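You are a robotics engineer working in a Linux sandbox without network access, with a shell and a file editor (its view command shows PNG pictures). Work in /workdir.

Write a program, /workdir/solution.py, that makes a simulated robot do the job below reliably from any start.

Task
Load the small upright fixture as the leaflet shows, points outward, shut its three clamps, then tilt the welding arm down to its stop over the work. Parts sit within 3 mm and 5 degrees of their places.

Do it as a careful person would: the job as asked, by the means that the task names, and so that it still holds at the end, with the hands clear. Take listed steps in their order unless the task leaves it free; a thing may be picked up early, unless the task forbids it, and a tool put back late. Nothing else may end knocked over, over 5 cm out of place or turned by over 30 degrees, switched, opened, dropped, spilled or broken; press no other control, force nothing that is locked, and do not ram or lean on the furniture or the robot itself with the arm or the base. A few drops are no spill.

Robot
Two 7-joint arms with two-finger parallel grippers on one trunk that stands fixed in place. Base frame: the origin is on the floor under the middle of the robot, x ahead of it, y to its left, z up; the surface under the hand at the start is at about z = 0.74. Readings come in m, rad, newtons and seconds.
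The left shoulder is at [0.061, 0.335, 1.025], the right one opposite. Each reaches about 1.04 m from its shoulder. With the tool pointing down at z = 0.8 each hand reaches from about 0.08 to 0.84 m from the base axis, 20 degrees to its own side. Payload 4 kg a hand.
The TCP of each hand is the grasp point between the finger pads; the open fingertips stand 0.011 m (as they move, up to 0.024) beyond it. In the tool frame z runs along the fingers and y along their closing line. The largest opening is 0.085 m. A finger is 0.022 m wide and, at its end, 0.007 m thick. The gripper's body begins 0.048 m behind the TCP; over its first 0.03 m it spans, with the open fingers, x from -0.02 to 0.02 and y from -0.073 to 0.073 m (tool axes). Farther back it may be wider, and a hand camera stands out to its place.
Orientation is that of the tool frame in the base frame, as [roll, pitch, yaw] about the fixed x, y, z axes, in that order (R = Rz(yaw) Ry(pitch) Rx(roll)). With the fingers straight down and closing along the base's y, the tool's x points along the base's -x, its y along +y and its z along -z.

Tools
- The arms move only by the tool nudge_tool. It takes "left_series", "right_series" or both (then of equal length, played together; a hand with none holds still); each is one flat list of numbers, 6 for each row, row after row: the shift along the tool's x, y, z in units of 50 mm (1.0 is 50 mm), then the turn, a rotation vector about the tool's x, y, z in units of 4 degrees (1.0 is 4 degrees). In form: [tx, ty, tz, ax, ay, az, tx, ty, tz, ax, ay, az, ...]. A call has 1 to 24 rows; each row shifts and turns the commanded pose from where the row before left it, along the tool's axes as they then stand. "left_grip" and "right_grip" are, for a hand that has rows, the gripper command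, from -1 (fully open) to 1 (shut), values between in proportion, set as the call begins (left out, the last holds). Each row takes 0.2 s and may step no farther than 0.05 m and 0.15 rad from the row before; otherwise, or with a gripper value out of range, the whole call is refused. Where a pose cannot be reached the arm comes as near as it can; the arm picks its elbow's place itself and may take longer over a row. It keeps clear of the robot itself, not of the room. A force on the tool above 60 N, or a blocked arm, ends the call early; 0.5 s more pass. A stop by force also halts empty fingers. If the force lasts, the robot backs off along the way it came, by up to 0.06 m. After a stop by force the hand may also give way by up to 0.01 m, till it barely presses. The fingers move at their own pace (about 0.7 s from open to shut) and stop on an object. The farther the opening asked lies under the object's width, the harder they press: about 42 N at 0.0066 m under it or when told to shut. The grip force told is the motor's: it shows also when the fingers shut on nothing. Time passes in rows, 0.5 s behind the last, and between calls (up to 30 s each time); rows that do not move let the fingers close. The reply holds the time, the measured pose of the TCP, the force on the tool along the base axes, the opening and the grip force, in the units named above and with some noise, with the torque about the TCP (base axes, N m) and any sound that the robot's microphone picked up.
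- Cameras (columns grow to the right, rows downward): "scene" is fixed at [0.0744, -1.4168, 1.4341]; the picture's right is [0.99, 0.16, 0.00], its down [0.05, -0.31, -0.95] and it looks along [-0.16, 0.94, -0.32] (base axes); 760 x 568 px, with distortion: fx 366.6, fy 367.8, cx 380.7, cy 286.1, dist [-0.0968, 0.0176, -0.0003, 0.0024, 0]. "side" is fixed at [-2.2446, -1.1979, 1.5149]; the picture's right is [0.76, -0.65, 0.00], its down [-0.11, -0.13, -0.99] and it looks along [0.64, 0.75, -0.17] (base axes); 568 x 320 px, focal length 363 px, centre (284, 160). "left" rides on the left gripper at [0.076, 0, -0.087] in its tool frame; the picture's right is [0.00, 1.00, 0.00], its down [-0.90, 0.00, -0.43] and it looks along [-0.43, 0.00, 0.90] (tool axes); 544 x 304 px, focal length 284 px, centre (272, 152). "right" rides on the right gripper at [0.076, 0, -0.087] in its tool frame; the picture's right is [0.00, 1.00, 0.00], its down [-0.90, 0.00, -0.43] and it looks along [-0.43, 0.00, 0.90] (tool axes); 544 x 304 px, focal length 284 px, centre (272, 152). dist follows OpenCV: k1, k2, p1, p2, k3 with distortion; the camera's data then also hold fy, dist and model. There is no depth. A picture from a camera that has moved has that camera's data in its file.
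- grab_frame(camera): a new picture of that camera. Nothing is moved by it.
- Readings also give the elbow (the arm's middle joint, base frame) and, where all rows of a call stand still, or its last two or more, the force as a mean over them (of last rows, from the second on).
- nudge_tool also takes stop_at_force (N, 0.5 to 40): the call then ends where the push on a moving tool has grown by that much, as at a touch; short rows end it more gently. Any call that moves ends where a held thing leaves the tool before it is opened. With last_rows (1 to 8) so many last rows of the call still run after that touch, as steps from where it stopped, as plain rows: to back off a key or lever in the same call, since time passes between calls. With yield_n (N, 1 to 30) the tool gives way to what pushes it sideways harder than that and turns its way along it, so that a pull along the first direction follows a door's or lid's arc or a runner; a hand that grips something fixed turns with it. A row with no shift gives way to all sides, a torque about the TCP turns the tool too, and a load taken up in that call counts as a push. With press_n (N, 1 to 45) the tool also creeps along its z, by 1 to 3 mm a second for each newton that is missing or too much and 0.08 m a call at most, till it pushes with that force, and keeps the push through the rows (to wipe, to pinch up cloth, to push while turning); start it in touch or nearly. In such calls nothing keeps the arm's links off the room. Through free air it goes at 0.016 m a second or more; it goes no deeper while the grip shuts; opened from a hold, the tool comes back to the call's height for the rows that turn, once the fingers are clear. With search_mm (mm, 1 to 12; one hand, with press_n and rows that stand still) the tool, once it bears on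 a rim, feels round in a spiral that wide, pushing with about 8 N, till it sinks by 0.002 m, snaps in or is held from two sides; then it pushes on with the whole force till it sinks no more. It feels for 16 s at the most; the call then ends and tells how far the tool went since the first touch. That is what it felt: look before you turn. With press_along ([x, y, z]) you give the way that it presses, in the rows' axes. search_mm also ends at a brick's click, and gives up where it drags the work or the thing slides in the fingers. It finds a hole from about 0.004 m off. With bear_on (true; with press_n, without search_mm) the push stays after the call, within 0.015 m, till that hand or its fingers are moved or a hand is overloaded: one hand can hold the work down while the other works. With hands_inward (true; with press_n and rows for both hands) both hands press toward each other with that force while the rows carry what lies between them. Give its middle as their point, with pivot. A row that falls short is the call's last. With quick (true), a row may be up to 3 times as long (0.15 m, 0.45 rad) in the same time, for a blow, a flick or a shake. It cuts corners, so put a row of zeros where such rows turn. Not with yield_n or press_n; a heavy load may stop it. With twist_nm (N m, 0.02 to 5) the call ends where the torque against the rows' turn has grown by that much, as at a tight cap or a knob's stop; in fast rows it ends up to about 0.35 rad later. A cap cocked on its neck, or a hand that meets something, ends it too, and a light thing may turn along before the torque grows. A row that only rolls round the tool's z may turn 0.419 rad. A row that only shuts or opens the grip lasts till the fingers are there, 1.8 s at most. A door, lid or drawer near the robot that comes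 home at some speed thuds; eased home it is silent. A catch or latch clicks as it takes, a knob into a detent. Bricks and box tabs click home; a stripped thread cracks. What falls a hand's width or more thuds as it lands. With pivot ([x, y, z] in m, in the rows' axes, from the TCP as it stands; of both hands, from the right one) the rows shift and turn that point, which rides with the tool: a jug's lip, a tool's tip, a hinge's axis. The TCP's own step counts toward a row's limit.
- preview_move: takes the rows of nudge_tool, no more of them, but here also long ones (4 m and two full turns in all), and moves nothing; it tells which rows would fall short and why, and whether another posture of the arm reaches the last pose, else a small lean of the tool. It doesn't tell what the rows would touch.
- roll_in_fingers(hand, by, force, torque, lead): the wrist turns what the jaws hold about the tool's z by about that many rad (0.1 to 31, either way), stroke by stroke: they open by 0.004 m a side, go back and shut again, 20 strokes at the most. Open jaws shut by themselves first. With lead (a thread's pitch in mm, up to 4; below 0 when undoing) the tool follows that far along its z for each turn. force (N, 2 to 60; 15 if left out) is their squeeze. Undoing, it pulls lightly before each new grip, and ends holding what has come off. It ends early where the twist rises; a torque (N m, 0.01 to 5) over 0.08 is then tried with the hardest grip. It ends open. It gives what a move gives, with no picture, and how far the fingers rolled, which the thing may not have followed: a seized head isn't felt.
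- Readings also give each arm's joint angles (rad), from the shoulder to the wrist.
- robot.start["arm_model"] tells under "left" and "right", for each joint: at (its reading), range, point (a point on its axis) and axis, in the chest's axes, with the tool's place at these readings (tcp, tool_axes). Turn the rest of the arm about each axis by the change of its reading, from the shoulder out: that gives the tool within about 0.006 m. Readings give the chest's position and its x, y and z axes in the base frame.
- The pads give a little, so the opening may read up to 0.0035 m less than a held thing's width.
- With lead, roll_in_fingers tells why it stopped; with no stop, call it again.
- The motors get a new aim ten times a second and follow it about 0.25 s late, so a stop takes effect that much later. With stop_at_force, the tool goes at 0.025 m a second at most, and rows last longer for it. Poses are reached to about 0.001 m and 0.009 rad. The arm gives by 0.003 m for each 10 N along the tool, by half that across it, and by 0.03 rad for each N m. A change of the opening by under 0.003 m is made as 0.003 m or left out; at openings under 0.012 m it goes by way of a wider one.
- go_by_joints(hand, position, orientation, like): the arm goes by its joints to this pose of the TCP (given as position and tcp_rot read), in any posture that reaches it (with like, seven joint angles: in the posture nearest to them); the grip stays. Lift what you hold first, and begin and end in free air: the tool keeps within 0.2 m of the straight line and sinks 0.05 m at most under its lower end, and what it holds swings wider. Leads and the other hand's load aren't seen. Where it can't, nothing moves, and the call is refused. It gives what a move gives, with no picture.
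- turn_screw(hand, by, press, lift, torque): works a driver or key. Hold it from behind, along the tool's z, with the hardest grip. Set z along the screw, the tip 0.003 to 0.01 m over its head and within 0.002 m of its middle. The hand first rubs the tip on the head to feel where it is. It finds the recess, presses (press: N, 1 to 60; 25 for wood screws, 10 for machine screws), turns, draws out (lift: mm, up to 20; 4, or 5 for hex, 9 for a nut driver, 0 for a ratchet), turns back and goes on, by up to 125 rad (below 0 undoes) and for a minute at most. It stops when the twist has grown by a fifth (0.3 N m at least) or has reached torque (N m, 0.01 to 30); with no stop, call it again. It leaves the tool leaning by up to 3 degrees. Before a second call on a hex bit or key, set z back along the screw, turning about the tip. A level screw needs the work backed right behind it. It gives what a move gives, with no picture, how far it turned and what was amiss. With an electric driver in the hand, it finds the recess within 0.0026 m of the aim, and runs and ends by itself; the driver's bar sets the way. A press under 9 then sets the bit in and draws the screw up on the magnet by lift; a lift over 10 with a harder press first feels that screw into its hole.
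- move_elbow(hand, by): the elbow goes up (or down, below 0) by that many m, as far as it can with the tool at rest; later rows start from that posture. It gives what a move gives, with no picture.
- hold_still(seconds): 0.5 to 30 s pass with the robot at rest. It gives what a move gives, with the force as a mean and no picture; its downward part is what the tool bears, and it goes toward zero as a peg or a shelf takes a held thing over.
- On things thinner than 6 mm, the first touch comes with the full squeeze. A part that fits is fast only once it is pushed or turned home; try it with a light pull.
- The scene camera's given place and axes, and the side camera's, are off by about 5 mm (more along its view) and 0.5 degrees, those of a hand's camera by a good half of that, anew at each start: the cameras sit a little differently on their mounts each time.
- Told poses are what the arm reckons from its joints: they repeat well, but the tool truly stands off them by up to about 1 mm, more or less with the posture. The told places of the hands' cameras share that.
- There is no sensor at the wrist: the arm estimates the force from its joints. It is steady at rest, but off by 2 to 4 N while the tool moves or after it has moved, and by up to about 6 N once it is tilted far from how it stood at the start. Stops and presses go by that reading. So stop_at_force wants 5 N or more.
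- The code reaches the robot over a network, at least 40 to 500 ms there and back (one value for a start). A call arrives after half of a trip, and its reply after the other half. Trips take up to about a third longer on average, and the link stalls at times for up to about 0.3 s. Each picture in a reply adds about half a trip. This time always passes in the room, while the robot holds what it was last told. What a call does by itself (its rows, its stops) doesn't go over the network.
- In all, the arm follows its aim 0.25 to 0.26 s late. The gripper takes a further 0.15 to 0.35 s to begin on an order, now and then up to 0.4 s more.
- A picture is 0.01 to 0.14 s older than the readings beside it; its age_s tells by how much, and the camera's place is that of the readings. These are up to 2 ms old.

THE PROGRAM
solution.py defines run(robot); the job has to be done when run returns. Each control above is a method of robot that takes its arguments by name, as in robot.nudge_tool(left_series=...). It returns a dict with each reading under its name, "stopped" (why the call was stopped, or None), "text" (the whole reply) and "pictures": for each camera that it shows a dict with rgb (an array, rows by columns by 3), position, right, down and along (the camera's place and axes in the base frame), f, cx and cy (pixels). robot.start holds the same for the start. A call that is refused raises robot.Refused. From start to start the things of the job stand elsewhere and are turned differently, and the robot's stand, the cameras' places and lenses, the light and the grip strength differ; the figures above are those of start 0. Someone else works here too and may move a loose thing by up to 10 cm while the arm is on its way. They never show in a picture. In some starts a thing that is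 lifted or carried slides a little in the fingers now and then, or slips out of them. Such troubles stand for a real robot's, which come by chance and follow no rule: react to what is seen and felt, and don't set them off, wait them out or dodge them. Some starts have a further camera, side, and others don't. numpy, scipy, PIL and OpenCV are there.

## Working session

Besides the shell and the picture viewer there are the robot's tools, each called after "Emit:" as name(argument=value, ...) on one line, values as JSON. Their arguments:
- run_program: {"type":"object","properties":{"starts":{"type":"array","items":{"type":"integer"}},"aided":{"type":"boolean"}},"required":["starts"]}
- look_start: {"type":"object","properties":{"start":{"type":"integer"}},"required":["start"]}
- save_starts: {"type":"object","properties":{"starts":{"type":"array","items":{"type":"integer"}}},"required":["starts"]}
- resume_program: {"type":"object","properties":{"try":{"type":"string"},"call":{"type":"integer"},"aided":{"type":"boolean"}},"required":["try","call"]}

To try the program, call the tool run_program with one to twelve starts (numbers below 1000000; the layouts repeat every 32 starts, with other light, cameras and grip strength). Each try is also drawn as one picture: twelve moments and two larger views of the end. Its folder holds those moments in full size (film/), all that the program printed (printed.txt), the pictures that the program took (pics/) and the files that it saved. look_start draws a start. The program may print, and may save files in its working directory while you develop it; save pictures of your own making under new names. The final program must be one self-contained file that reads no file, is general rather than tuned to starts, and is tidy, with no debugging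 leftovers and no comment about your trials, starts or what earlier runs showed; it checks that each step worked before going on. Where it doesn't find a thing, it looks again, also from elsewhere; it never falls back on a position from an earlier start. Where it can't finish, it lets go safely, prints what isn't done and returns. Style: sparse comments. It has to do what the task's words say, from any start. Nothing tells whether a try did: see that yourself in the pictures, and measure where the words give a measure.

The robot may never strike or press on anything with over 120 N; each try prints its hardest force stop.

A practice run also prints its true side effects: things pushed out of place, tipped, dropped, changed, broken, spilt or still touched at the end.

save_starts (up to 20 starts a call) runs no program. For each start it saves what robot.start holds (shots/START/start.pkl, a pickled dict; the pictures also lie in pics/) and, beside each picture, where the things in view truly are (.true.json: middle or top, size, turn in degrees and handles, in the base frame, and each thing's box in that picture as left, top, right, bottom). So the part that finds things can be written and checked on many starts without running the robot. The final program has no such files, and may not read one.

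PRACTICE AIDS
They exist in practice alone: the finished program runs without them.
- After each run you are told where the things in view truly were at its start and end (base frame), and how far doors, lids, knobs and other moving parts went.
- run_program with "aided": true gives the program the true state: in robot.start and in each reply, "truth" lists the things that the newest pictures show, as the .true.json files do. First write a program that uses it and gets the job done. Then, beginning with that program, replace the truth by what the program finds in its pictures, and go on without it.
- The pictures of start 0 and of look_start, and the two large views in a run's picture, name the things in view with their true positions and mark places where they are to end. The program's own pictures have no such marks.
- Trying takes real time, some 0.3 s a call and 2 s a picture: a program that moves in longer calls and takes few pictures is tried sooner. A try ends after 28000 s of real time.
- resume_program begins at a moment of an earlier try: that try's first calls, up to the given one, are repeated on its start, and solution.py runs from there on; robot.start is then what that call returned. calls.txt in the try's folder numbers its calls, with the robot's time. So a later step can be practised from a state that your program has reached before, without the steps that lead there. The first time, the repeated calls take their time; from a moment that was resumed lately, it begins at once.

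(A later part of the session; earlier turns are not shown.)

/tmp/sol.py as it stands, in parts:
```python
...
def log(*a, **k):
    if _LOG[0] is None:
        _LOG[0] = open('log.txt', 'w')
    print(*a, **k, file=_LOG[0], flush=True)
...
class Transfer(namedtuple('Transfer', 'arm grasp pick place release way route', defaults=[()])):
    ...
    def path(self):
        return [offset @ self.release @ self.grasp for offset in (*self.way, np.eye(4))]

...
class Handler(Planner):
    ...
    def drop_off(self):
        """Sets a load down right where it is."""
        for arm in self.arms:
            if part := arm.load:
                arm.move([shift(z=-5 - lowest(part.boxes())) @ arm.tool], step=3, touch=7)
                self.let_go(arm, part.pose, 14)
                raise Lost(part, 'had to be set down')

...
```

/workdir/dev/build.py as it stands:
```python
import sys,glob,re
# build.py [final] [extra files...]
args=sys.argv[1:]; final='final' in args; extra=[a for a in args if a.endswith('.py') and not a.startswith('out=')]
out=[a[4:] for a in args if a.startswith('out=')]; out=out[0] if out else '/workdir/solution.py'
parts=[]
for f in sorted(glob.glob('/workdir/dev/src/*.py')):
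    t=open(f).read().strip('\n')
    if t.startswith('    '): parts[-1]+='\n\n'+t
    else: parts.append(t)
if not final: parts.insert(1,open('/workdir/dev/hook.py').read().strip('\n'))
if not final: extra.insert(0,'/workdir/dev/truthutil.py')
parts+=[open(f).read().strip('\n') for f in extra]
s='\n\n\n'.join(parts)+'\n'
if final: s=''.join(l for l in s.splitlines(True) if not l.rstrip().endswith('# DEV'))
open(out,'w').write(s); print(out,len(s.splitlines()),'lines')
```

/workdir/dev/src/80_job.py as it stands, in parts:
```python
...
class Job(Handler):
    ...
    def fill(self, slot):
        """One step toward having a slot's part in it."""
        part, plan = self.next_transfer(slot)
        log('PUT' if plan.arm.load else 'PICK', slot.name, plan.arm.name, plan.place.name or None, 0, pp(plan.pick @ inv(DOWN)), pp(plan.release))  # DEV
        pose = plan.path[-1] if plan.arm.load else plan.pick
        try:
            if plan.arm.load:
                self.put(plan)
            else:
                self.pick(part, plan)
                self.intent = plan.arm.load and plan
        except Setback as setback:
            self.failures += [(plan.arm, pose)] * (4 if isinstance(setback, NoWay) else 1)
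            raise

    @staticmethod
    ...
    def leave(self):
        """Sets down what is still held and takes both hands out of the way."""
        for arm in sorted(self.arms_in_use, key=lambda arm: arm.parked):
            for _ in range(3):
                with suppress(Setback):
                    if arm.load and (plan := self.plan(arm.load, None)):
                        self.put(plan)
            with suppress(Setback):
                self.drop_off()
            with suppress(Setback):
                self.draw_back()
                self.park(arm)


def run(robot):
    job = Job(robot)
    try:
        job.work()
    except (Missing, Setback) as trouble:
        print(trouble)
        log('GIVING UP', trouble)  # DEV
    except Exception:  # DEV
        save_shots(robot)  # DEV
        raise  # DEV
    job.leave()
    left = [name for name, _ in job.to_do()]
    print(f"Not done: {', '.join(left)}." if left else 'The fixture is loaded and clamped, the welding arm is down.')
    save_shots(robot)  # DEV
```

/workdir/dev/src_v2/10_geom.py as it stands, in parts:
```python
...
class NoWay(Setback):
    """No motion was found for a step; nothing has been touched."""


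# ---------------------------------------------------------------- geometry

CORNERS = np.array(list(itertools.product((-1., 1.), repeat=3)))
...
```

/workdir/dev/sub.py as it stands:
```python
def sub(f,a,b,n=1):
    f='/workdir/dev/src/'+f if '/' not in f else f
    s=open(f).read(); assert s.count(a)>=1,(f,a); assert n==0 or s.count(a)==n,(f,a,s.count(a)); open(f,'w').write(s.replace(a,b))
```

```bash
cd /workdir; cat dev/src/60_watch.py dev/src/65_look.py
```

```text
# ---------------------------------------------------------------- finding things

BENCH_GRID = Grid(-260, 460, -380, 500, 2)
ROUND = [(-90, -90, 0), (-90, 110, 0), (110, -150, 90), (110, 260, -70), (150, -60, 150), (260, 280, 0),
         (150, 120, -140), (-90, 0, 80), (-90, 0, -80), (280, -150, 60), (-60, 300, 0), (-60, -220, 0)]


class Watch(Cell):
    """Keeps the model of the cell in step with what the hand cameras show."""

    def __init__(self, robot):
        super().__init__(robot)
        self.free, self.arms_in_use = None, []

    def snap(self, arm):
        arm.rest()
        view = View(arm, arm.call('grab_frame', camera=arm.name)['pictures'][arm.name])
        keep_shot(self, view)  # DEV
        if arm.calibrated:
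            self.register(view)
        return view

    def blockers(self, but=None):
        loads = [arm.load.boxes() for arm in self.arms if arm.load not in (None, but)]
        return np.concatenate([self.things([but]), LEAFLETS, *loads])

    def calibrate(self, arm, views):
        """Fits the fixture's place and the camera's seat on the gripper to views of the fixture and the fingers."""
        def fixture(x, k):
            return inv(twist(x) @ arm.mean_base @ views[k].told @ twist(x[12 + 6 * k:]) @ twist(x[6:]))

        fingers = [Sighting(view.within(np.ones_like(view.usable)), PAD_EDGES, lambda x: inv(arm.mount @ twist(x[6:])))
                   for view in views]
        sightings = fingers + [Sighting(view, FIXTURE_EDGES, lambda x, k=k: fixture(x, k), self.blockers())
                               for k, view in enumerate(views)]
        spread = np.r_[15, 15, 1.5, 0.08, 0.08, 3, 3, 3, 5, 0.4, 0.4, 0.4,
                       (0.3, 0.3, 0.3, 0.05, 0.05, 0.05) * len(views)]
        seats = []
        for seat in itertools.product((0, -4, 4), (0, -4, 4), (0, -6, 6, -12, 12)):
            x = align(fingers[:1], spread[:12], (6, 4, 2.5, 1.5), np.r_[np.zeros(6), seat, 0, 0, 0])
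            seats.append((fingers[0].support, np.pad(x, (0, 6 * len(views)))))
        quality, x = 0, max(seats, key=lambda item: item[0])[1]
        for attempt in range(10):
            guess = x + bool(attempt) * self.random.normal(0, np.minimum(spread, 5)) * (np.arange(len(x)) < 6)
            guess = align(sightings, spread, (12, 9, 7, 6, 5, 4, 3, 2, 1.5, 1.5), guess)
            if support(sightings) > quality:
                quality, x = support(sightings), guess
            if quality > 0.82 or quality > 0.72 and attempt > 2:
                break
        log('calibrate', arm.name, attempt, round(quality, 2), x[:6], x[6:12], [(s.count, round(s.support, 2)) for s in sightings])  # DEV
        if quality > 0.6:
            arm.base = arm.mean_base = twist(x) @ arm.mean_base
            arm.lens, arm.calibrated = twist(x[6:]), True
            for k, view in enumerate(views):
                view.nudge = x[12 + 6 * k:][:6]
            arm.wood = np.median([self.wood_colour(view) for view in views])
            if not self.other(arm).calibrated:
                self.other(arm).base = self.other(arm).mean_base = arm.base

    def register(self, view):
        """Takes up the arm's small error in its present posture from the fixture's edges."""
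        arm = view.arm
        sighting = Sighting(view, FIXTURE_EDGES, lambda x: inv(arm.mean_base @ view.told @ twist(x) @ arm.lens),
                            self.blockers())
        x = align([sighting], (0.8, 0.8, 0.8, 0.12, 0.12, 0.12), (3, 2, 1.5))
        log('register', x, sighting.count, round(sighting.support, 2))  # DEV
        if sighting.count > 40 and sighting.support > 0.35:
            view.nudge = x
        arm.base = arm.mean_base @ view.told @ twist(view.nudge) @ inv(view.told)

    def open_pixels(self, view, but=None):
        """The pixels in which neither the hand nor the fixture or a part in it stands."""
        fixed = [t.boxes() for t in (*self.clamps, self.welder, *self.parts)
                 if t is not but and getattr(t, 'slot', True)]
        return view.usable & ~view.cover([carry(b, CORNERS) for b in np.concatenate([FIXTURE, *fixed])], 2)

    def wood_colour(self, view):
        middle = (np.abs(view.ground()[..., :2] - (20, 20)) < (180, 300)).all(2)
        return np.percentile(view.warm[middle & self.open_pixels(view)], 60)

    def metal(self, view):
        """1 where a picture shows bare metal, -1 where it shows the bench, 0 where it cannot tell."""
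        telling = self.open_pixels(view) & (brink(view.ground()) > 0)
        return ((view.arm.wood - 0.25 - view.warm) / 0.1).clip(-1, 1) * telling

    @staticmethod
    def outline_match(kind, pose, views, metal):
        """How well a lying part's top shows as metal with bench around it, 1 at best; its sides mirror the bench."""
        solids = [carry(pose, solid) for solid in kind.solids]
        top = solids[0][solids[0][:, 2] > solids[0][:, 2].max() - 1]
        inside = np.concatenate([e[view.cover([top])] for view, e in zip(views, metal)])
        around = np.concatenate([e[view.cover(solids, 4) & ~view.cover(solids, 1)] for view, e in zip(views, metal)])
        return (inside.sum() / max(np.count_nonzero(inside), 30) - around.sum() / max(np.count_nonzero(around), 30)) / 2

    def fit_part(self, part, pose, views, spread, reaches, shade=0.3):
        """Refines a part's pose; spread is along and about the world's axes at the part's middle."""
        middle = carry(pose, part.kind.middle)

        def moved(x):
            return about(middle, twist(x)) @ pose

        def place(view, x):
            return inv(view.pose) @ moved(x)

        blockers = np.concatenate([inv(pose) @ self.blockers(part), part.kind.shades])
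        sightings = [Sighting(view, part.kind.edges, partial(place, view), blockers, shade) for view in views]
        x = align(sightings, spread, reaches)
        return Match(moved(x), sightings)

    @staticmethod
    def hull(views, metal, height):
        """A map of the bench at some height: 1 where the views show metal, -1 where they show the bench."""
        layers = np.array([view.flatten(e, BENCH_GRID, height) for view, e in zip(views, metal)])
        return (layers.sum(0) / np.maximum((np.abs(layers) > 0.05).sum(0), 1)).astype(np.float32)

    @staticmethod
    def footprints(hull, length, width, count=6):
        """The best places for a rectangle of metal with bench around it."""
        cell, size = BENCH_GRID.cell, 580
        found = []
        for yaw in range(0, 90 if length == width else 180, 4):
            warp = cv2.getRotationMatrix2D((hull.shape[1] / 2, hull.shape[0] / 2), -yaw, 1)
            warp[:, 2] += size / 2 - np.array(hull.shape[::-1]) / 2
            turned = cv2.warpAffine(hull, warp, (size, size))

            def total(image, margin):
                window = ((width + margin) // cell | 1, (length + margin) // cell | 1)
                return cv2.boxFilter(image, -1, window, normalize=False)

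            known = (np.abs(turned) > 0.05).astype(np.float32)
            area = length * width / cell ** 2
            inside = total(turned, -3) / np.maximum(total(known, -3), 0.5 * area)
            ring = np.maximum(total(known, 14) - total(known, 2), (length + width) * 1.5)
            around = (total(turned, 14) - total(turned, 2)) / ring
            score = (inside - around) / 2
            for i, j in np.argwhere((score > 0.62) & (score == cv2.dilate(score, np.ones((9, 9))))):
                column, row = cv2.invertAffineTransform(warp) @ (j, i, 1)
                found.append((score[i, j], BENCH_GRID.origin + cell * np.array([row, column]), yaw))
        best = []
        for score, place, yaw in sorted(found, key=lambda item: -item[0]):
            if len(best) < count and on_bench(place) and all(norm(place - pose[:2, 3]) > 30 for pose in best):
                best.append(shift(*place) @ turn(z=yaw))
        return best

    def find_lying(self, views, kinds):
        """Parts of these kinds that the views show lying on the bench, the surest first."""
        metal, found = [self.metal(view) for view in views], []
        for kind in kinds:
            probe = Part(kind, np.eye(4))
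            length, width, height = np.ptp(carry(kind.rests[0], kind.solids[0]), axis=0).round().astype(int)
            for place in self.footprints(self.hull(views, metal, height), length - 12 * (kind is UPRIGHT), width):
                poses = [place @ rest for rest in kind.rests]
                fits = [self.fit_part(probe, pose, views, (8, 8, 0.3, 0.2, 0.2, 5), (6, 4, 2.5, 1.5)) for pose in poses]
                rated = [(self.outline_match(kind, fit.pose, views, metal), fit) for fit in fits]
                outline, fit = max(rated, key=lambda r: r[0] + 0.3 * r[1].support)
                log('   cand', kind.name, pp(fit.pose), [(round(r[0], 2), round(r[1].support, 2)) for r in rated], round(fit.weight))  # DEV
                if outline > 0.7 and fit.support > 0.35 and fit.weight > 9:
                    found.append((outline + 0.3 * fit.support, Part(kind, fit.pose)))
        return [part for _, part in sorted(found, key=lambda item: -item[0])]

    def unexplained(self, view):
        """The pixels that neither the hand nor an edge of anything known takes up."""
        to_camera, known = inv(view.pose), self.blockers()
        marks = np.zeros(view.size[::-1], np.uint8)
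        for edges, pose in [(FIXTURE_EDGES, np.eye(4)), *((part.kind.edges, part.pose) for part in self.parts)]:
            points, ways, _ = view.edge_samples(edges, to_camera @ pose, inv(pose) @ known)
            ends = [view.project(carry(to_camera @ pose, points + k * ways)).round().astype(int) for k in (-5, 5)]
            for a, b in zip(*ends):
                cv2.line(marks, a, b, 1, 4)
        busy = [FITTINGS, *(thing.boxes() for thing in (*self.clamps, self.welder))]
        return (marks == 0) & view.usable & ~view.cover([carry(b, CORNERS) for b in np.concatenate(busy)], 1)

    def find_astray(self, views, lost, seats):
        """A lost part where colour does not tell: near some seats, standing on the bench or lying on the base plate."""
        kind, probe = lost.kind, Part(lost.kind, lost.pose)
        places = Grid(-130, 130, -130, 130, 4).level(0).reshape(-1, 3) + lost.middle * (1, 1, 0)
        overhang = np.ptp(kind.points, axis=0).max() / 2
        on_plate = places[(np.abs(places - (8, 0, 0)) < np.add((48, 170, 1), overhang)).all(1)]
        groups = [nearby(Part(kind, seat), 12) for seat in seats]
        groups.append(strewn(shift(z=5) @ kind.rests[0], on_plate, range(0, 90 if kind is FOOT else 180, 5)))
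        groups += [strewn(np.eye(4), places, range(0, 360, 18))] * (kind is UPRIGHT)
        views, fits = [view.within(self.unexplained(view)) for view in views], []
        for poses in groups:
            poses = poses[gaps(poses[:, None] @ kind.boxes, FIXTURE, 0) > -3.5] if len(poses) else poses
            if not len(poses):
                continue
            borne, whole = sum(view.scan(kind.edges, inv(view.pose) @ poses) for view in views)
            for pose in leaders(poses, borne - whole / 2, kind.points, 3, 10):
                fits += [self.fit_part(probe, way, views, (4, 4, 2, 3, 3, 4), (4, 2.5, 1.5), 0.7)
                         for way in ways_of(kind, pose)]
        best = heapq.nlargest(1, fits, key=lambda fit: fit.evidence)
        log('   astray', [(pp(fit.pose), round(fit.support, 2)) for fit in best], sorted(round(f.evidence) for f in fits)[::-1][:12])  # DEV
        return [Part(kind, fit.pose) for fit in best if fit.evidence > 3]
    def look(self, arm, points, distance, heading=0., like=None, then=(), but=None, elevation=68):
        """A picture of some points from about a distance and a heading, or with the hand turned about as in 'like';
        if possible in a posture that can go on through the poses in 'then'."""
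        points = np.atleast_2d(points)
        middle, blockers, obstacles = points.mean(0), self.blockers(but), self.obstacles()
        wanted = [] if like is None else [(like @ arm.mount)[:3, :3]]
        wanted += [(turn(z=heading + a) @ turn(y=e - 65) @ DOWN @ arm.mount)[:3, :3]
                   for a in range(0, 360, 30) for e in (elevation, elevation - 17, elevation + 17)]
        options = []
        for axes, far in itertools.product(wanted, (1, 1.25, 0.85, 1.6, 2)):
            camera = frame(axes, middle) @ turn(x=-7) @ shift(z=-distance * far)
            seen = carry(inv(camera), points)
            framed = (np.abs(seen[:, :2] / seen[:, 2:] - (0, -0.12)) < (0.85, 0.38)).all(1)
            seen = framed & ~hidden(points, camera[:3, 3], blockers)
            cost = apart(frame(axes), frame(wanted[0]))[1] / 90 + 2 * abs(far - 1) + 5 * (1 - seen.mean())
            options.append((cost, camera @ inv(arm.mount)))
        options.sort(key=lambda option: option[0])
        tools = (tool for _, tool in options if gaps((tool @ hand_boxes(round(OPEN)))[None], obstacles, 25)[0] >= 24
                 and self.postures(arm, [tool], planning=True))
        for tool in itertools.islice(tools, 3):
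            try:
                self.travel(arm, [tool], then)
            except Setback:
                self.draw_back()
                continue
            if arm.width < OPEN - 3:
                arm.grip(OPEN)
            return self.snap(arm)
        raise NoWay('no place to look from')

    def look_with_either(self, points, distance, **options):
        """The same with the working hand or, if that cannot get there, with the other."""
        *others, last = sorted(self.arms_in_use, key=lambda arm: arm.parked)
        for arm in others:
            with suppress(NoWay):
                return self.look(arm, points, distance, **options)
        return self.look(last, points, distance, **options)

    def find_fixture(self):
        """Ties both arms and their cameras to the fixture; returns the views that were taken for it."""
        views = [View(arm, self.robot.start['pictures'][arm.name]) for arm in self.arms]
        pose, score = spot_fixture(views, self.clamps)
        for yaw, arm in itertools.product((0, 30, -30), self.arms):
            if score > 0.65:
                break
            arm.move([arm.base @ shift(*arm.told[:2, 3], 1230) @ turn(z=yaw) @ DOWN])
            views.append(self.snap(arm))
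            pose, score = spot_fixture(views, self.clamps)
        if score < 0.45:
            raise Missing('the fixture was not found')
        for arm in self.arms:
            arm.base = arm.mean_base = inv(pose) @ arm.base
        for arm in self.arms[::-1]:
            for k, (x, y, heading) in enumerate(((0, 60, 15), (60, 150, 75), (0, 0, 0), (0, 40, 40))):
                if not arm.calibrated:
                    with suppress(NoWay):
                        views.append(self.look(arm, (x, arm.side * y, 30), 440, -arm.side * heading))
                    if k:
                        self.calibrate(arm, [view for view in views if view.arm is arm])
        self.arms_in_use = [arm for arm in self.arms if arm.calibrated]
        if not self.arms_in_use:
            raise Missing('the fixture could not be made out')
        return [view for view in views if view.arm.calibrated]

    def map_bench(self, views):
        """Marks where the bench is bare, but for the parts, and what else stands on it."""
        odd = []
        for view in views:
            known = self.open_pixels(view) & ~view.cover([carry(b, CORNERS) for p in self.parts for b in p.boxes()], 3)
            odd.append(np.where(np.abs(view.warm - view.arm.wood - 0.07) > 0.33, 1., -1.) * known)
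        self.free = self.hull(views, odd, 0) < -0.5
        for part in self.parts:
            offsets = carry(inv(part.pose), BENCH_GRID.level(part.middle[2])) - part.kind.middle
            self.free |= (np.abs(offsets) < np.ptp(part.kind.points, axis=0) / 2 + 25).all(2)
        self.free &= on_bench(BENCH_GRID.points)
        tops = ((self.hull(views, odd, 18) > 0.4) & on_bench(BENCH_GRID.points)).astype(np.uint8)
        boxes = [BEYOND]
        for outline in cv2.findContours(cv2.morphologyEx(tops, cv2.MORPH_OPEN, np.ones((6, 6))), cv2.RETR_EXTERNAL,
                                        cv2.CHAIN_APPROX_SIMPLE)[0]:
            columns, rows = outline[:, 0].T
            centre, (a, b), yaw = cv2.minAreaRect(BENCH_GRID.points[rows, columns].astype(np.float32))
            boxes.append(shift(*centre) @ turn(z=yaw) @ box(-a / 2 - 2, a / 2 + 2, -b / 2 - 2, b / 2 + 2, 0, 25))
        self.clutter = np.array(boxes)
        log('clutter', [(b[:2, 3].round(), norm(b[:3, :2], axis=0).round()) for b in boxes[1:]])  # DEV

    def missing(self):
        return [kind for kind, count in NEEDED.items() if sum(part.kind is kind for part in self.parts) < count]

    def adopt(self, parts):
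        for part in parts:
            taken = np.concatenate([LEAFLETS, *(other.boxes() for other in self.parts)])
            if part.kind in self.missing() and gaps(part.boxes()[None], taken, 1)[0] > -4:
                self.parts.append(part)
                self.clutter = self.clutter[gaps(self.clutter, part.boxes(), 1) > -4]
                log('part', part.kind.name, pp(part.pose), log_truth(self, part))  # DEV

    def survey(self, views, stops, distance=400, elevation=68, within=np.inf):
        """Looks at some stops (x, y, heading) on the bench, and adds to the views, until all the parts have turned up
        within some distance of a stop."""
        self.tag = 'survey'  # DEV
        for x, y, heading in stops:
            if self.missing():
                with suppress(NoWay):
                    views.append(self.look_with_either((x, y, 0), distance, heading=heading, elevation=elevation))
                    for some in (views, views[-1:])[len(views) < 2:]:
                        found = self.find_lying(some, self.missing())
                        self.adopt(part for part in found if norm(part.middle[:2] - (x, y)) < within)

    def find_parts(self, views):
        self.adopt(self.find_lying(views, self.missing()))
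        self.survey(views, ROUND)
        if self.missing():
            raise Missing(f'the {self.missing()[0].name} was not found')

    def find_again(self, lost, seats):
        """Looks for a part, first round where it was last and at some seats that it may have dropped into."""
        x, y, _ = lost.middle
        side = math.copysign(1, -y)
        rounds = (([(x, y, 0), (x, y, 70 * side)], 400, 68), ([(x, y, 30), (x, y, -30)], 320, 48),
                  ([(x + 80, y, 110 * side), (x, y, -70 * side)], 340, 60))
        views = []
        for stops, distance, elevation in rounds:
            self.survey(views, stops, distance, elevation, 220)
            for part in self.find_astray(views[-3:], lost, seats) if views and self.missing() else ():
                self.adopt([part])
                try:
                    self.examine(part)
                except Setback:
                    self.parts = [other for other in self.parts if other is not part]
        self.find_parts(views)

    def locate(self, part, views, reach, tilt=0.3, shade=0.3, glimpse=False):
        """Finds a part anew within reach of where it is thought to be; unless it is a glimpse, whichever way round.
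        Tells whether the views leave no doubt."""
        kind, middle = part.kind, part.middle
        lying = not glimpse and not part.slot and middle[2] < 20
        metal = [self.metal(view) for view in views] if lying else None

        def silhouette(fit):
            return max(0, self.outline_match(kind, fit.pose, views, metal) - 0.85) if lying else 0

        def merit(fit):
            loyalty = (2 + 8 * part.examined) * (apart(fit.pose, part.pose)[1] < 30)
            distance = norm(carry(fit.pose, kind.middle) - middle)
            return fit.evidence + 250 * silhouette(fit) + loyalty - 3 * distance / reach

        ways = [part.pose] if glimpse else ways_of(kind, part.pose)
        poses = np.concatenate([nearby(Part(kind, way), reach) for way in ways])
        borne, whole = sum(view.within(self.open_pixels(view, part)).scan(kind.edges, inv(view.pose) @ poses)
                           for view in views)
        spread = (reach / 4, reach / 4, tilt, tilt, tilt, reach / 4)
        fits = [self.fit_part(part, pose, views, spread, (4, 2.5, 1.5), shade)
                for pose in [part.pose, *leaders(poses, borne - whole / 2, kind.points, 10)]]
        fit = max(fits, key=merit)
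        log('locate', kind.name, change(part.pose, fit.pose), round(fit.support, 2), round(fit.weight), [round(f.evidence) for f in fits], round(silhouette(fit), 2), end=' ')  # DEV
        part.pose = fit.pose
        log(pp(part.pose), log_truth(self, part))  # DEV
        if fit.evidence < -3 if glimpse else fit.support + silhouette(fit) < 0.5:
            raise Lost(part)
        return fit.support > 0.7

    def inspect(self, arm, part, like, then):
        """Takes a good look at a loose part before the hand closes in on it."""
        self.tag = 'inspect ' + part.kind.name  # DEV
        view = self.look(arm, part.outline(), part.viewing_distance(), like=like, then=then, but=part)
        before = part.pose
        self.locate(part, [view], 12)
        if apart(before, part.pose)[1] > 30 and not part.examined:
            self.examine(part, view)

    def examine(self, part, *views):
        """Takes a close look at a part from two sides, without assuming that it lies level."""
        self.tag = 'examine ' + part.kind.name  # DEV
        look = partial(self.look_with_either, part.outline(), part.viewing_distance(), but=part, elevation=45)
        self.locate(part, [*views, look(heading=25), look(heading=-25)], 8, tilt=2, shade=0.7)
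        part.examined = True

    def check_hold(self, arm):
        """Measures how the load sits in the fingers."""
        arm.mind_load()
        self.tag = 'hold ' + arm.load.kind.name  # DEV
        before = arm.hold  # DEV
        arm.hold, arm.down = self.fit_hold(arm, self.snap(arm)), -arm.tool[2, :3]
        arm.load.pose = arm.tool @ arm.hold
        log('hold', (carry(arm.hold @ inv(before), PADS) - PADS), change(before, arm.hold)[3:], log_truth(self, arm.load))  # DEV
        arm.mind_load()

    @staticmethod
    def fit_hold(arm, view):
        """A load can slide downward between the pads and turn about their closing line."""
        kind, to_camera = arm.load.kind, inv(arm.mount @ arm.lens)

        def fitted(hold):
            sighting = Sighting(view, kind.edges, lambda x: to_camera @ about(PADS, twist(x)) @ hold, kind.shades, 0.7)
            x = align([sighting], (1.5, 0.3, 1.5, 0.3, 1.5, 0.3), (4, 3, 2, 1.5))
            return Match(about(PADS, twist(x)) @ hold, [sighting])

        def merit(fit):
            slide = carry(fit.pose @ inv(arm.hold), PADS) - PADS
            sunk, pivot = max(0, *downs @ slide), apart(arm.hold, fit.pose)[1]
            return fit.evidence - sunk / 5 - (slide @ slide - sunk ** 2) / 3 - pivot / 3 + 2 * (fit is fits[0])

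        downs = unit(np.array([arm.down, -arm.tool[2, :3], arm.down - arm.tool[2, :3]]) * (1, 0, 1))
        slides = np.array([down * slide + np.cross(down, (0, side, 0))
                           for down in downs for slide in np.arange(-3, 31, 1.5) for side in (-3.6, -1.8, 0, 1.8, 3.6)])
        pivots = np.arange(-24, 25, 2)
        turned = [about(PADS, turn(y=a)) @ arm.hold for a in pivots]
        holds = (np.array([shift(*slide) for slide in slides])[:, None] @ turned).reshape(-1, 4, 4)
        odds = np.add.outer(norm(slides, axis=1), 2 * np.abs(pivots)).ravel() / 200
        borne, whole = view.scan(kind.edges, to_camera @ holds)
        fits = [fitted(hold) for hold in [arm.hold, *leaders(holds, borne / (whole + 2) - odds, kind.points, 10, 3)]]
        log('   fits', [(round(merit(f)), round(f.support, 1)) for f in fits])  # DEV
        return max(fits, key=merit).pose

    def lever_angle(self, arm, lever):
        """Looks where a lever's coloured grip stands."""
        self.tag = 'after ' + lever.name  # DEV
        angles = np.arange(-15, lever.travel + 16)
        points = np.array([carry(lever.pose(a), [(lever.radius + r, 0, 0) for r in range(-9, 10, 3)]) for a in angles])
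        view = self.look(arm, points[15:-15:8, 3], 170 + lever.radius, like=arm.tool, but=lever)
        pixels = view.project(carry(inv(view.pose), points)).astype(np.float32)
        shown = cv2.remap(view.colour(lever.colour).astype(np.float32), pixels, None, cv2.INTER_LINEAR).mean(1)
        shown *= np.abs(angles - angles[shown.argmax()]) < 700 / lever.radius
        log('lever', lever.name, round(shown.max(), 2), np.average(angles, weights=shown + 1e-9).round(1), lever_now(self))  # DEV
        if shown.max() < 0.3:
            raise Setback(f'the {lever.name} is not to be seen')
        return float(np.average(angles, weights=shown).clip(0, lever.travel))
```

```bash
cd /workdir; cp -r dev/src dev/src_v3; cat dev/sub.py; python - <<'EOF'
import sys; sys.path.insert(0,'dev')
from sub import sub
sub('10_geom.py','''    """No motion was found for a step; nothing has been touched."""
''','''    """No motion was found for a step; nothing has been touched."""


SETBACKS = (Setback, ValueError)  # a fit or a search that has nothing to work on raises the latter
''')
sub('80_job.py','''            except Setback as setback:
                print(f'{name}: {setback}')
                log('SETBACK', setback)  # DEV
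''','''            except SETBACKS as setback:
                print(f'{name}: {setback}')
                log('SETBACK', setback, __import__('traceback').format_exc() * isinstance(setback, ValueError))  # DEV
''')
sub('80_job.py','''                with suppress(Setback):
                    if arm.load and''','''                with suppress(*SETBACKS):
                    if arm.load and''')
sub('80_job.py','''            with suppress(Setback):
                self.drop_off()
            with suppress(Setback):
''','''            with suppress(*SETBACKS):
                self.drop_off()
            with suppress(*SETBACKS):
''')
sub('80_job.py','except (Missing, Setback) as trouble:','except (Missing, *SETBACKS) as trouble:')
EOF
cat dev/src/50_plan.py
```

```text
def sub(f,a,b,n=1):
    f='/workdir/dev/src/'+f if '/' not in f else f
    s=open(f).read(); assert s.count(a)>=1,(f,a); assert n==0 or s.count(a)==n,(f,a,s.count(a)); open(f,'w').write(s.replace(a,b))
# ---------------------------------------------------------------- getting about

RING = [(150, -240), (-10, -240), (-130, -210), (-130, -90), (-130, 90), (-130, 210), (-10, 240), (150, 240)]
FLOOR = 34
Route = namedtuple('Route', 'cost strain poses')


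def polar(points):
    """Points on the bench as complex numbers round the fixture, with angle 0 in front of it."""
    return 40 - points[..., 0] + 1j * points[..., 1]


def roundabout(a, b):
    """About how far it is between points on the bench, going round the front of the fixture."""
    a, b = polar(a), polar(b)
    return np.hypot(abs(a) - abs(b), (abs(a) + abs(b)) / 2 * (np.angle(a) - np.angle(b)))


class Lattice:
    """Stations between two tool poses: where a point of the tool is, its spin about an axis, its share of the tilt."""

    def __init__(self, start, goal, point, axis):
        self.point, self.axis, self.axes = point, np.array(axis, float), Rotation.from_matrix(start[:3, :3])
        whole = Rotation.from_matrix(goal[:3, :3]) * self.axes.inv()
        *vector, scalar = whole.as_quat(canonical=True)
        spin = 2 * np.degrees(np.arctan2(self.axis @ vector, scalar))
        self.tilt = (whole * Rotation.from_rotvec(-spin * self.axis, degrees=True)).as_rotvec(degrees=True)
        self.turns = [(spin, 1)] + [(spin - 360 * np.sign(spin), 1)] * bool(abs(spin) > 40)
        a, self.goal = tuple(carry(start, point)), tuple(carry(goal, point))
        self.start, self.lean = (*a, 0, 0), norm(self.tilt)
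        self.places = {a[:2], self.goal[:2], *RING, (-90, 190), (-90, -190)}
        self.places |= {(min(x, p[0]), p[1]) for p in (a, self.goal) for x in (-85, -105, -130, -170)}
        low, high = sorted((a[2], self.goal[2]))
        steps = low + np.array((20, 60, 115, 190, 280, 390))
        self.levels = {low, high, *(z for z in steps if abs(z - high) > 12 and z < 520)}

    def next_to(self, here):
        points = [(*p, here[2]) for p in self.places] + [(*here[:2], z) for z in self.levels] + [self.goal]
        return {point + turned for point in points for turned in [here[3:]] + self.turns * (not here[4])} - {here}

    def length(self, a, b):
        return math.hypot(math.dist(a[:3], b[:3]), 2 * (b[3] - a[3]), 2 * self.lean * (b[4] - a[4]))

    def left(self, here):
        return self.length(here, self.goal + (here[3:] if here[4] else self.turns[0]))

    def sketch(self, turned):
        """A rough route round the front of the fixture."""
        a, b = (np.angle(polar(np.array(p))) for p in (self.start, self.goal))
        ring = [p for p in RING if min(a, b) + 0.2 < np.angle(polar(np.array(p))) < max(a, b) - 0.2]
        height = max(self.start[2], self.goal[2])
        points = [self.start[:3], *((*p, height) for p in ring[::1 if a < b else -1]), self.goal]
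        stations = np.c_[points, np.linspace((0, 0), turned, len(points))]
        return [pose for a, b in zip(stations, stations[1:]) for pose in self.poses(a, b, 999, 45)[1:]]

    def poses(self, a, b, step, angle):
        count = max(math.dist(a[:3], b[:3]) / step, math.hypot(b[3] - a[3], self.lean * (b[4] - a[4])) / angle)
        x = np.linspace(a, b, 2 + int(count))
        axes = (Rotation.from_rotvec(x[:, 4:] * self.tilt, degrees=True)
                * Rotation.from_rotvec(x[:, 3:4] * self.axis, degrees=True) * self.axes).as_matrix()
        poses = np.tile(np.eye(4), (len(x), 1, 1))
        poses[:, :3, :3], poses[:, :3, 3] = axes, x[:, :3] - axes @ self.point
        return poses


class Cell:
    """The two arms and what is in their way. One arm works at a time, the other waits at its side."""

    def __init__(self, robot):
        readings = dict(robot.start)
        self.robot = robot
        self.arms = [Arm(robot, name, readings) for name in ('right', 'left')]
        self.clamps, self.welder = clamp_levers(), welding_arm()
        self.parts, self.clutter, self.floor = [], np.array([BEYOND]), FLOOR
        self.random = np.random.default_rng(0)

    def other(self, arm):
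        return self.arms[arm is self.arms[0]]

    def things(self, but=()):
        held = [arm.load for arm in self.arms]
        movable = [t for t in (*self.clamps, self.welder, *self.parts) if t not in but and t not in held]
        return np.concatenate([FIXTURE] + [thing.boxes() for thing in movable])

    def obstacles(self, but=()):
        return np.concatenate([self.things(but), LEAFLETS, self.clutter, [BENCH]])

    def surroundings(self, arm, planning=False, but=()):
        """The obstacles, the stand and, unless it is yet to make way, the other arm."""
        boxes, other = [self.obstacles(but), arm.base @ STAND], self.other(arm)
        if other.parked or not planning:
            tools, links = other.links(other.joints[None])
            boxes += [links[0], tools[0] @ other.boxes()]
        return np.concatenate(boxes)

    @staticmethod
    def strain(arm, q, poses, obstacles):
        """How awkward dense poses are to follow from each posture in q (infinite if impossible), and the last ones."""
        paths, miss = arm.chain.follow(q, inv(arm.base) @ poses)
        margin = arm.chain.margin(paths).min(1)
        bend, flex = paths[..., 3].min(1), np.abs(paths[..., 5]).min(1)
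        jerk = np.abs(np.diff(paths, axis=1, prepend=q[:, None])).max((1, 2))
        cost = 6 * np.maximum(0, 0.35 - margin) + 4 * np.maximum(0, 0.6 - bend) + 2 * np.maximum(0, 0.3 - flex)
        cost[(miss > 0.004) | (margin < 0.05) | (bend < 0.3) | (jerk > 0.6)] = np.inf
        able = np.flatnonzero(np.isfinite(cost))
        if len(able):
            links = arm.links(paths[able, ::-2].reshape(-1, 7))[1].reshape(len(able), -1, 2, 4, 4)
            gap, droop = gaps(links, obstacles, 50), unit(links[:, :, 1, :3, 2])[..., 2].max(1)
            cost[able] += np.where(gap < 10, np.inf, (50 - gap) / 40 + np.maximum(0, droop - 0.3))
        return cost, paths[:, -1]

    @staticmethod
    def in_reach(arm, poses, spare=0):
        span = arm.chain.span(inv(arm.base) @ poses)
        return (254 + spare / 3 < span.min() and span.max() < 728 - spare / 3
                and gaps(poses[:, None] @ hand_boxes(40), arm.base @ TRUNK, 20).min() >= 11 + spare)

    def postures(self, arm, path, planning=False):
        """Postures from which the arm can follow a path, the best first, with their costs."""
        poses = dense(path, 45, 10)
        q = arm.chain.postures(inv(arm.base) @ poses[0]) if self.in_reach(arm, poses) else ()
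        if not len(q):
            return []
        cost = self.strain(arm, q, poses, self.surroundings(arm, planning))[0] + 0.08 * np.abs(q - arm.joints).sum(1)
        cost += 0.6 * (np.abs(q[:, [0, 2]]) > 1.8).any(1) + 0.2 * np.abs(q[:, 2])
        return [(cost[k], q[k]) for k in np.argsort(cost) if np.isfinite(cost[k])]

    def route(self, arm, q, start, path, part=None, hold=None, planning=False):
        """The best way from a pose, held in one of the postures q, to a path that the arm can then follow.
        A part is carried low, over the bare bench and away from its brink, in case it should fall."""
        obstacles, things = self.surroundings(arm, planning, [part]), self.obstacles([part])[:-1]
        loaded = part is not None
        if loaded:
            boxes = np.concatenate([hand_boxes(round(part.kind.width)), hold @ part.kind.boxes])
            lattice = Lattice(start, path[0], carry(hold, part.kind.middle), (0, 0, 1))
        else:
            boxes, lattice = arm.boxes(), Lattice(start, path[0], np.zeros(3), start[:3, 2])
        ends = np.array([start, path[0]])
        least, spare = min(4, gaps(ends[:, None] @ boxes, obstacles, 9).min() - 1), 5 * self.in_reach(arm, ends, 5)

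        def blocked(poses):
            return (not self.in_reach(arm, poses, spare)
                    or gaps(poses[:, None] @ boxes, obstacles, least + 1).min() < least)

        @lru_cache(None)
        def barred(station):
            return blocked(lattice.poses(station, station, 1, 1)[1:])

        def hazard(a, b):
            if blocked(lattice.poses(a, b, 45, 10)[1:]):
                return np.inf
            poses = lattice.poses(a, b, 10, 3)
            swept = poses[:, None] @ boxes
            gap, low = gaps(swept, obstacles, 22), lowest(swept)
            rate = 10 * (1 - gap / 22) ** 2 + np.maximum(0, self.floor - low) / 3 * (a[:2] != b[:2])
            if loaded:
                middles = poses @ (*lattice.point, 1)
                under = gaps(rod(middles[:, :3], middles[:, :3] * (1, 1, 0), 25), things, 20)
                rate += low / 60 + (20 - under.clip(0)) / 10 + (60 - brink(middles)).clip(0, 100) / 15
                if dangles(part.kind, hold):
                    rate += 6 * (low > 41) + 2 * (under < 8) + (100 - brink(middles)).clip(0, 100) / 40
            return np.inf if gap.min() < least else rate.mean()

        @lru_cache(None)
        def outlook(station):
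            return lattice.left(station) * (2 + loaded * (0.6 + (station[2] + lattice.goal[2]) / 120)) / 400

        def entry(guess, cost, way, q, strain, stage):
            total = cost + guess + strain.min() + greed * outlook(way[-1])
            return total, next(order), guess, cost, way, q, strain, stage

        order, reached, checks, greed = itertools.count(), set(), 0, 1
        heap = [entry(0, 0, [lattice.start], q, np.zeros(len(q)), 'reached')]
        while heap:
            if checks > 450 * greed:
                greed += 1
                heap = sorted(entry(*item[2:]) for item in heap if item[4][-1] not in reached or item[-1] == 'done')
                continue
            total, _, _, cost, way, q, strain, stage = heapq.heappop(heap)
            here, steps = way[-1], []
            if stage == 'done':
                legs = [lattice.poses(a, b, 9999, 20)[1:] for a, b in zip(way, way[1:])]
                log('   searched', checks)  # DEV
                return Route(total, strain.min(), [start, *np.concatenate(legs)])
            if here in reached or greed > 5 and here[:3] != lattice.goal or stage == 'guessed' and barred(here):
                continue
            if stage == 'guessed':
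                checks += 1
                cost += lattice.length(*way[-2:]) * (1 + hazard(*way[-2:])) / 400 + 0.05
                if np.isfinite(cost):
                    more, q = self.strain(arm, q, lattice.poses(*way[-2:], 45, 10)[1:], obstacles)
                    steps, checks = [(q, np.maximum(strain, more), 'reached')], checks + 8
            elif here[:3] == lattice.goal and here[4]:
                reached.add(here)
                ahead, q = self.strain(arm, q, dense(path, 45, 10), obstacles)
                cost, steps = cost + strain.min() / 2, [(q, ahead, 'done')]
            else:
                reached.add(here)
                for there in lattice.next_to(here) - reached:
                    guess = lattice.length(here, there) * (1 + loaded * (here[2] + there[2]) / 150) / 400
                    heapq.heappush(heap, entry(guess, cost, way + [there], q, strain, 'guessed'))
            for q, strain, stage in steps:
                able = np.isfinite(strain)
                if able.any():
                    heapq.heappush(heap, entry(0, cost, way, q[able], strain[able], stage))
        return None

    def drive(self, arm, poses):
        """Follows some poses, feeling its way wherever they run close to something."""
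        obstacles, near = (self.obstacles()[:-1], 10) if arm.load is None else (self.obstacles(), 14)
        legs = [(b, gaps(dense([a, b], 10, 3)[:, None] @ arm.boxes(), obstacles, 15).min() < near)
                for a, b in zip(poses, poses[1:]) if max(apart(a, b)) > 0.1]
        for tight, group in itertools.groupby(legs, key=lambda leg: leg[1]):
            path = [pose for pose, _ in group]
            if tight:
                arm.go(path, step=10, touch=16)
            else:
                arm.go(path, step=32 if arm.load is None else 6 if arm.dangling else 20)

    def travel(self, arm, path, then=()):
        """Brings an empty hand to the start of a path, in a posture that can follow it and, if possible, go on."""
        self.park(self.other(arm))
        self.arrive(arm, [*path, *then] if then and self.postures(arm, [*path, *then]) else path)

    def arrive(self, arm, path):
        for _ in range(6):
            postures = self.postures(arm, path)
            route = postures and self.route(arm, arm.joints[None], arm.tool, path)
            log('   route', route and (round(route.cost, 2), round(route.strain, 2), len(route.poses)), postures and round(postures[0][0], 2))  # DEV
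            awkward = postures and (not route or route.strain > postures[0][0] + 1)
            if awkward and (swing := self.swing_over(arm, path, postures)):
                way_out, stops, way_in = swing
                self.drive(arm, way_out)
                if all(arm.swing(stop) for stop in stops):
                    return self.drive(arm, way_in)
            elif route:
                return self.drive(arm, route.poses)
            else:
                break
        raise NoWay('no way to the next pose')

    def exits(self, arm, q, pose, obstacles, boxes):
        """Ways for the hand's boxes from a pose, held in posture q, out into free air, with their last postures."""
        least = min(4, gaps((pose @ boxes)[None], obstacles, 9)[0] - 1)
        margin = min(0.05, arm.chain.margin(q) - 0.02)
        links = min(10, gaps(arm.links(q[None])[1], obstacles, 15)[0] - 3)
        heap, seen, found = [(0, 0, 0, [pose], q)], set(), []
        while heap and len(seen) < 900:
            _, _, cost, way, q = heapq.heappop(heap)
            here = way[-1]
            if gaps((here @ boxes)[None], obstacles, 30)[0] >= 29 and all(apart(here, end)[0] > 70 for end in found):
                found.append(here)
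                yield straightened(way), q
            steps = [shift(*d) for d in (*np.eye(3) * 25, *np.eye(3)[:2] * -25, here[:3, 2] * -25)]
            if here[2, 2] > -0.97:
                steps.append(about(here[:3, 3], turn(*10 * unit(np.cross(here[:3, 2], (0, 0, -1))))))
            for step in steps:
                poses = dense([here, step @ here], 7, 2.6)[1:]
                key = (*(poses[-1, :3, 3] / 15).round(), round(20 * poses[-1, 2, 2]))
                gap = gaps(poses[:, None] @ boxes, obstacles, 30) if key not in seen else None
                if gap is None or gap.min() < least or not self.in_reach(arm, poses[-1:]):
                    continue
                seen.add(key)
                path, miss = arm.chain.follow(q[None], inv(arm.base) @ poses[1::2])
                end = path[:, -1]
                if (miss[0] < 0.004 and arm.chain.margin(end)[0] > margin
                        and gaps(arm.links(end)[1], obstacles, 15)[0] > links):
                    total = cost + 1 + 2 * np.mean((1 - gap / 30) ** 3)
                    heapq.heappush(heap, (total + (30 - gap[-1]) / 8, len(seen), total, way + [poses[-1]], end[0]))

    def swing_over(self, arm, path, postures):
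        """A change of posture: the way out into free air, the stops for the joints, and the way in to the path."""
        obstacles, boxes = self.surroundings(arm), arm.boxes()
        ways_out = list(itertools.islice(self.exits(arm, arm.joints, arm.tool, obstacles, boxes), 3))
        for _, posture in postures[:5]:
            for way_in, goal in itertools.islice(self.exits(arm, posture, path[0], obstacles, boxes), 2):
                for way_out, q in ways_out:
                    stops = self.joint_path(arm, q, goal, obstacles)
                    if stops is not None:
                        return way_out, stops, way_in[::-1]
        return None

    def joint_path(self, arm, start, goal, obstacles):
        """Stops along a free way in joint space: two random trees grow toward each other, then corners are cut."""
        def line(a, b, step):
            return np.linspace(a, b, 2 + int((np.abs(b - a) * (1, 1, 1, 1, 1, 1, 0.4)).max() / step))

        def clearance(q):
            tools, links = arm.links(q)
            ahead = 100 + (inv(arm.base) @ tools)[:, 0, 3]
            refused = np.min([np.full(len(q), 45.), *(60 * norm(q - bad, axis=1) for bad in arm.refused)], 0)
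            hand = gaps(tools[:, None] @ arm.boxes(), obstacles, 45)
            return np.min([hand, gaps(links, obstacles, 20) + 20, ahead, refused], 0)

        ends = np.array([start, goal])
        at_ends = np.maximum(clearance(ends) - 6, (-99, 10))

        def free(a, b):
            for q in (line(a, b, 0.3), line(a, b, 0.04)):
                needed = (at_ends + 30 * norm(q[:, None] - ends, axis=2)).min(1).clip(None, 35)
                if (clearance(q) < needed).any():
                    return False
            return True

        def split(a, b):
            points = arm.links(np.linspace(a, b, 7))[0][:, :3, 3]
            bow = norm(points - np.linspace(points[0], points[-1], 7), axis=1).max()
            return [b] if bow < 35 and len(line(a, b, 0.9)) < 3 else split(a, (a + b) / 2) + split((a + b) / 2, b)

        trees, stops = [[[start]], [[goal]]], [start, goal] if free(start, goal) else None
        for attempt in range(160 if stops is None and free(goal, goal) else 0):
            grown, other = trees[attempt % 2], trees[1 - attempt % 2]
            aim = start + self.random.random() * (goal - start) + self.random.normal(0, 0.25 + attempt / 200, 7)
            aim = np.clip(aim, arm.chain.range[:, 0] + 0.15, arm.chain.range[:, 1] - 0.15)
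            branch = min(grown, key=lambda b: norm(b[-1] - aim))
            q = branch[-1] + (aim - branch[-1]) * min(1, 1.2 / norm(aim - branch[-1]))
            if free(branch[-1], q):
                grown.append(branch + [q])
                facing = min(other, key=lambda b: norm(b[-1] - q))
                if free(q, facing[-1]):
                    stops = (grown[-1] + facing[::-1])[::1 - 2 * (attempt % 2)]
                    break
        if stops is None:
            return None
        path = [start]
        while len(stops) > 1:
            stops = stops[next(k for k in range(len(stops) - 1, 0, -1) if k == 1 or free(stops[0], stops[k])):]
            path += split(path[-1], stops[0])
        return path[1:]

    def draw_back(self):
        """Takes an empty hand away from whatever it may be touching."""
        for arm in self.arms:
            if not arm.parked and not arm.load and gaps((arm.tool @ arm.boxes())[None], self.obstacles(), 20)[0] < 19:
                arm.move([backed(arm.tool, CLEAR)], step=4, touch=10)

    def park(self, arm):
        if not arm.parked:
            self.arrive(arm, [arm.base @ shift(230, arm.side * 680, 1200) @ turn(z=arm.side * 35) @ DOWN])
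            arm.parked = True
```

```bash
cd /workdir; python dev/build.py; python dev/build.py final out=/tmp/final.py; python dev/lint.py /tmp/final.py
```

```text
/workdir/solution.py 2369 lines
/tmp/final.py 2263 lines
once: []
undefined: set()
attrs never read: set()
long: 0
```

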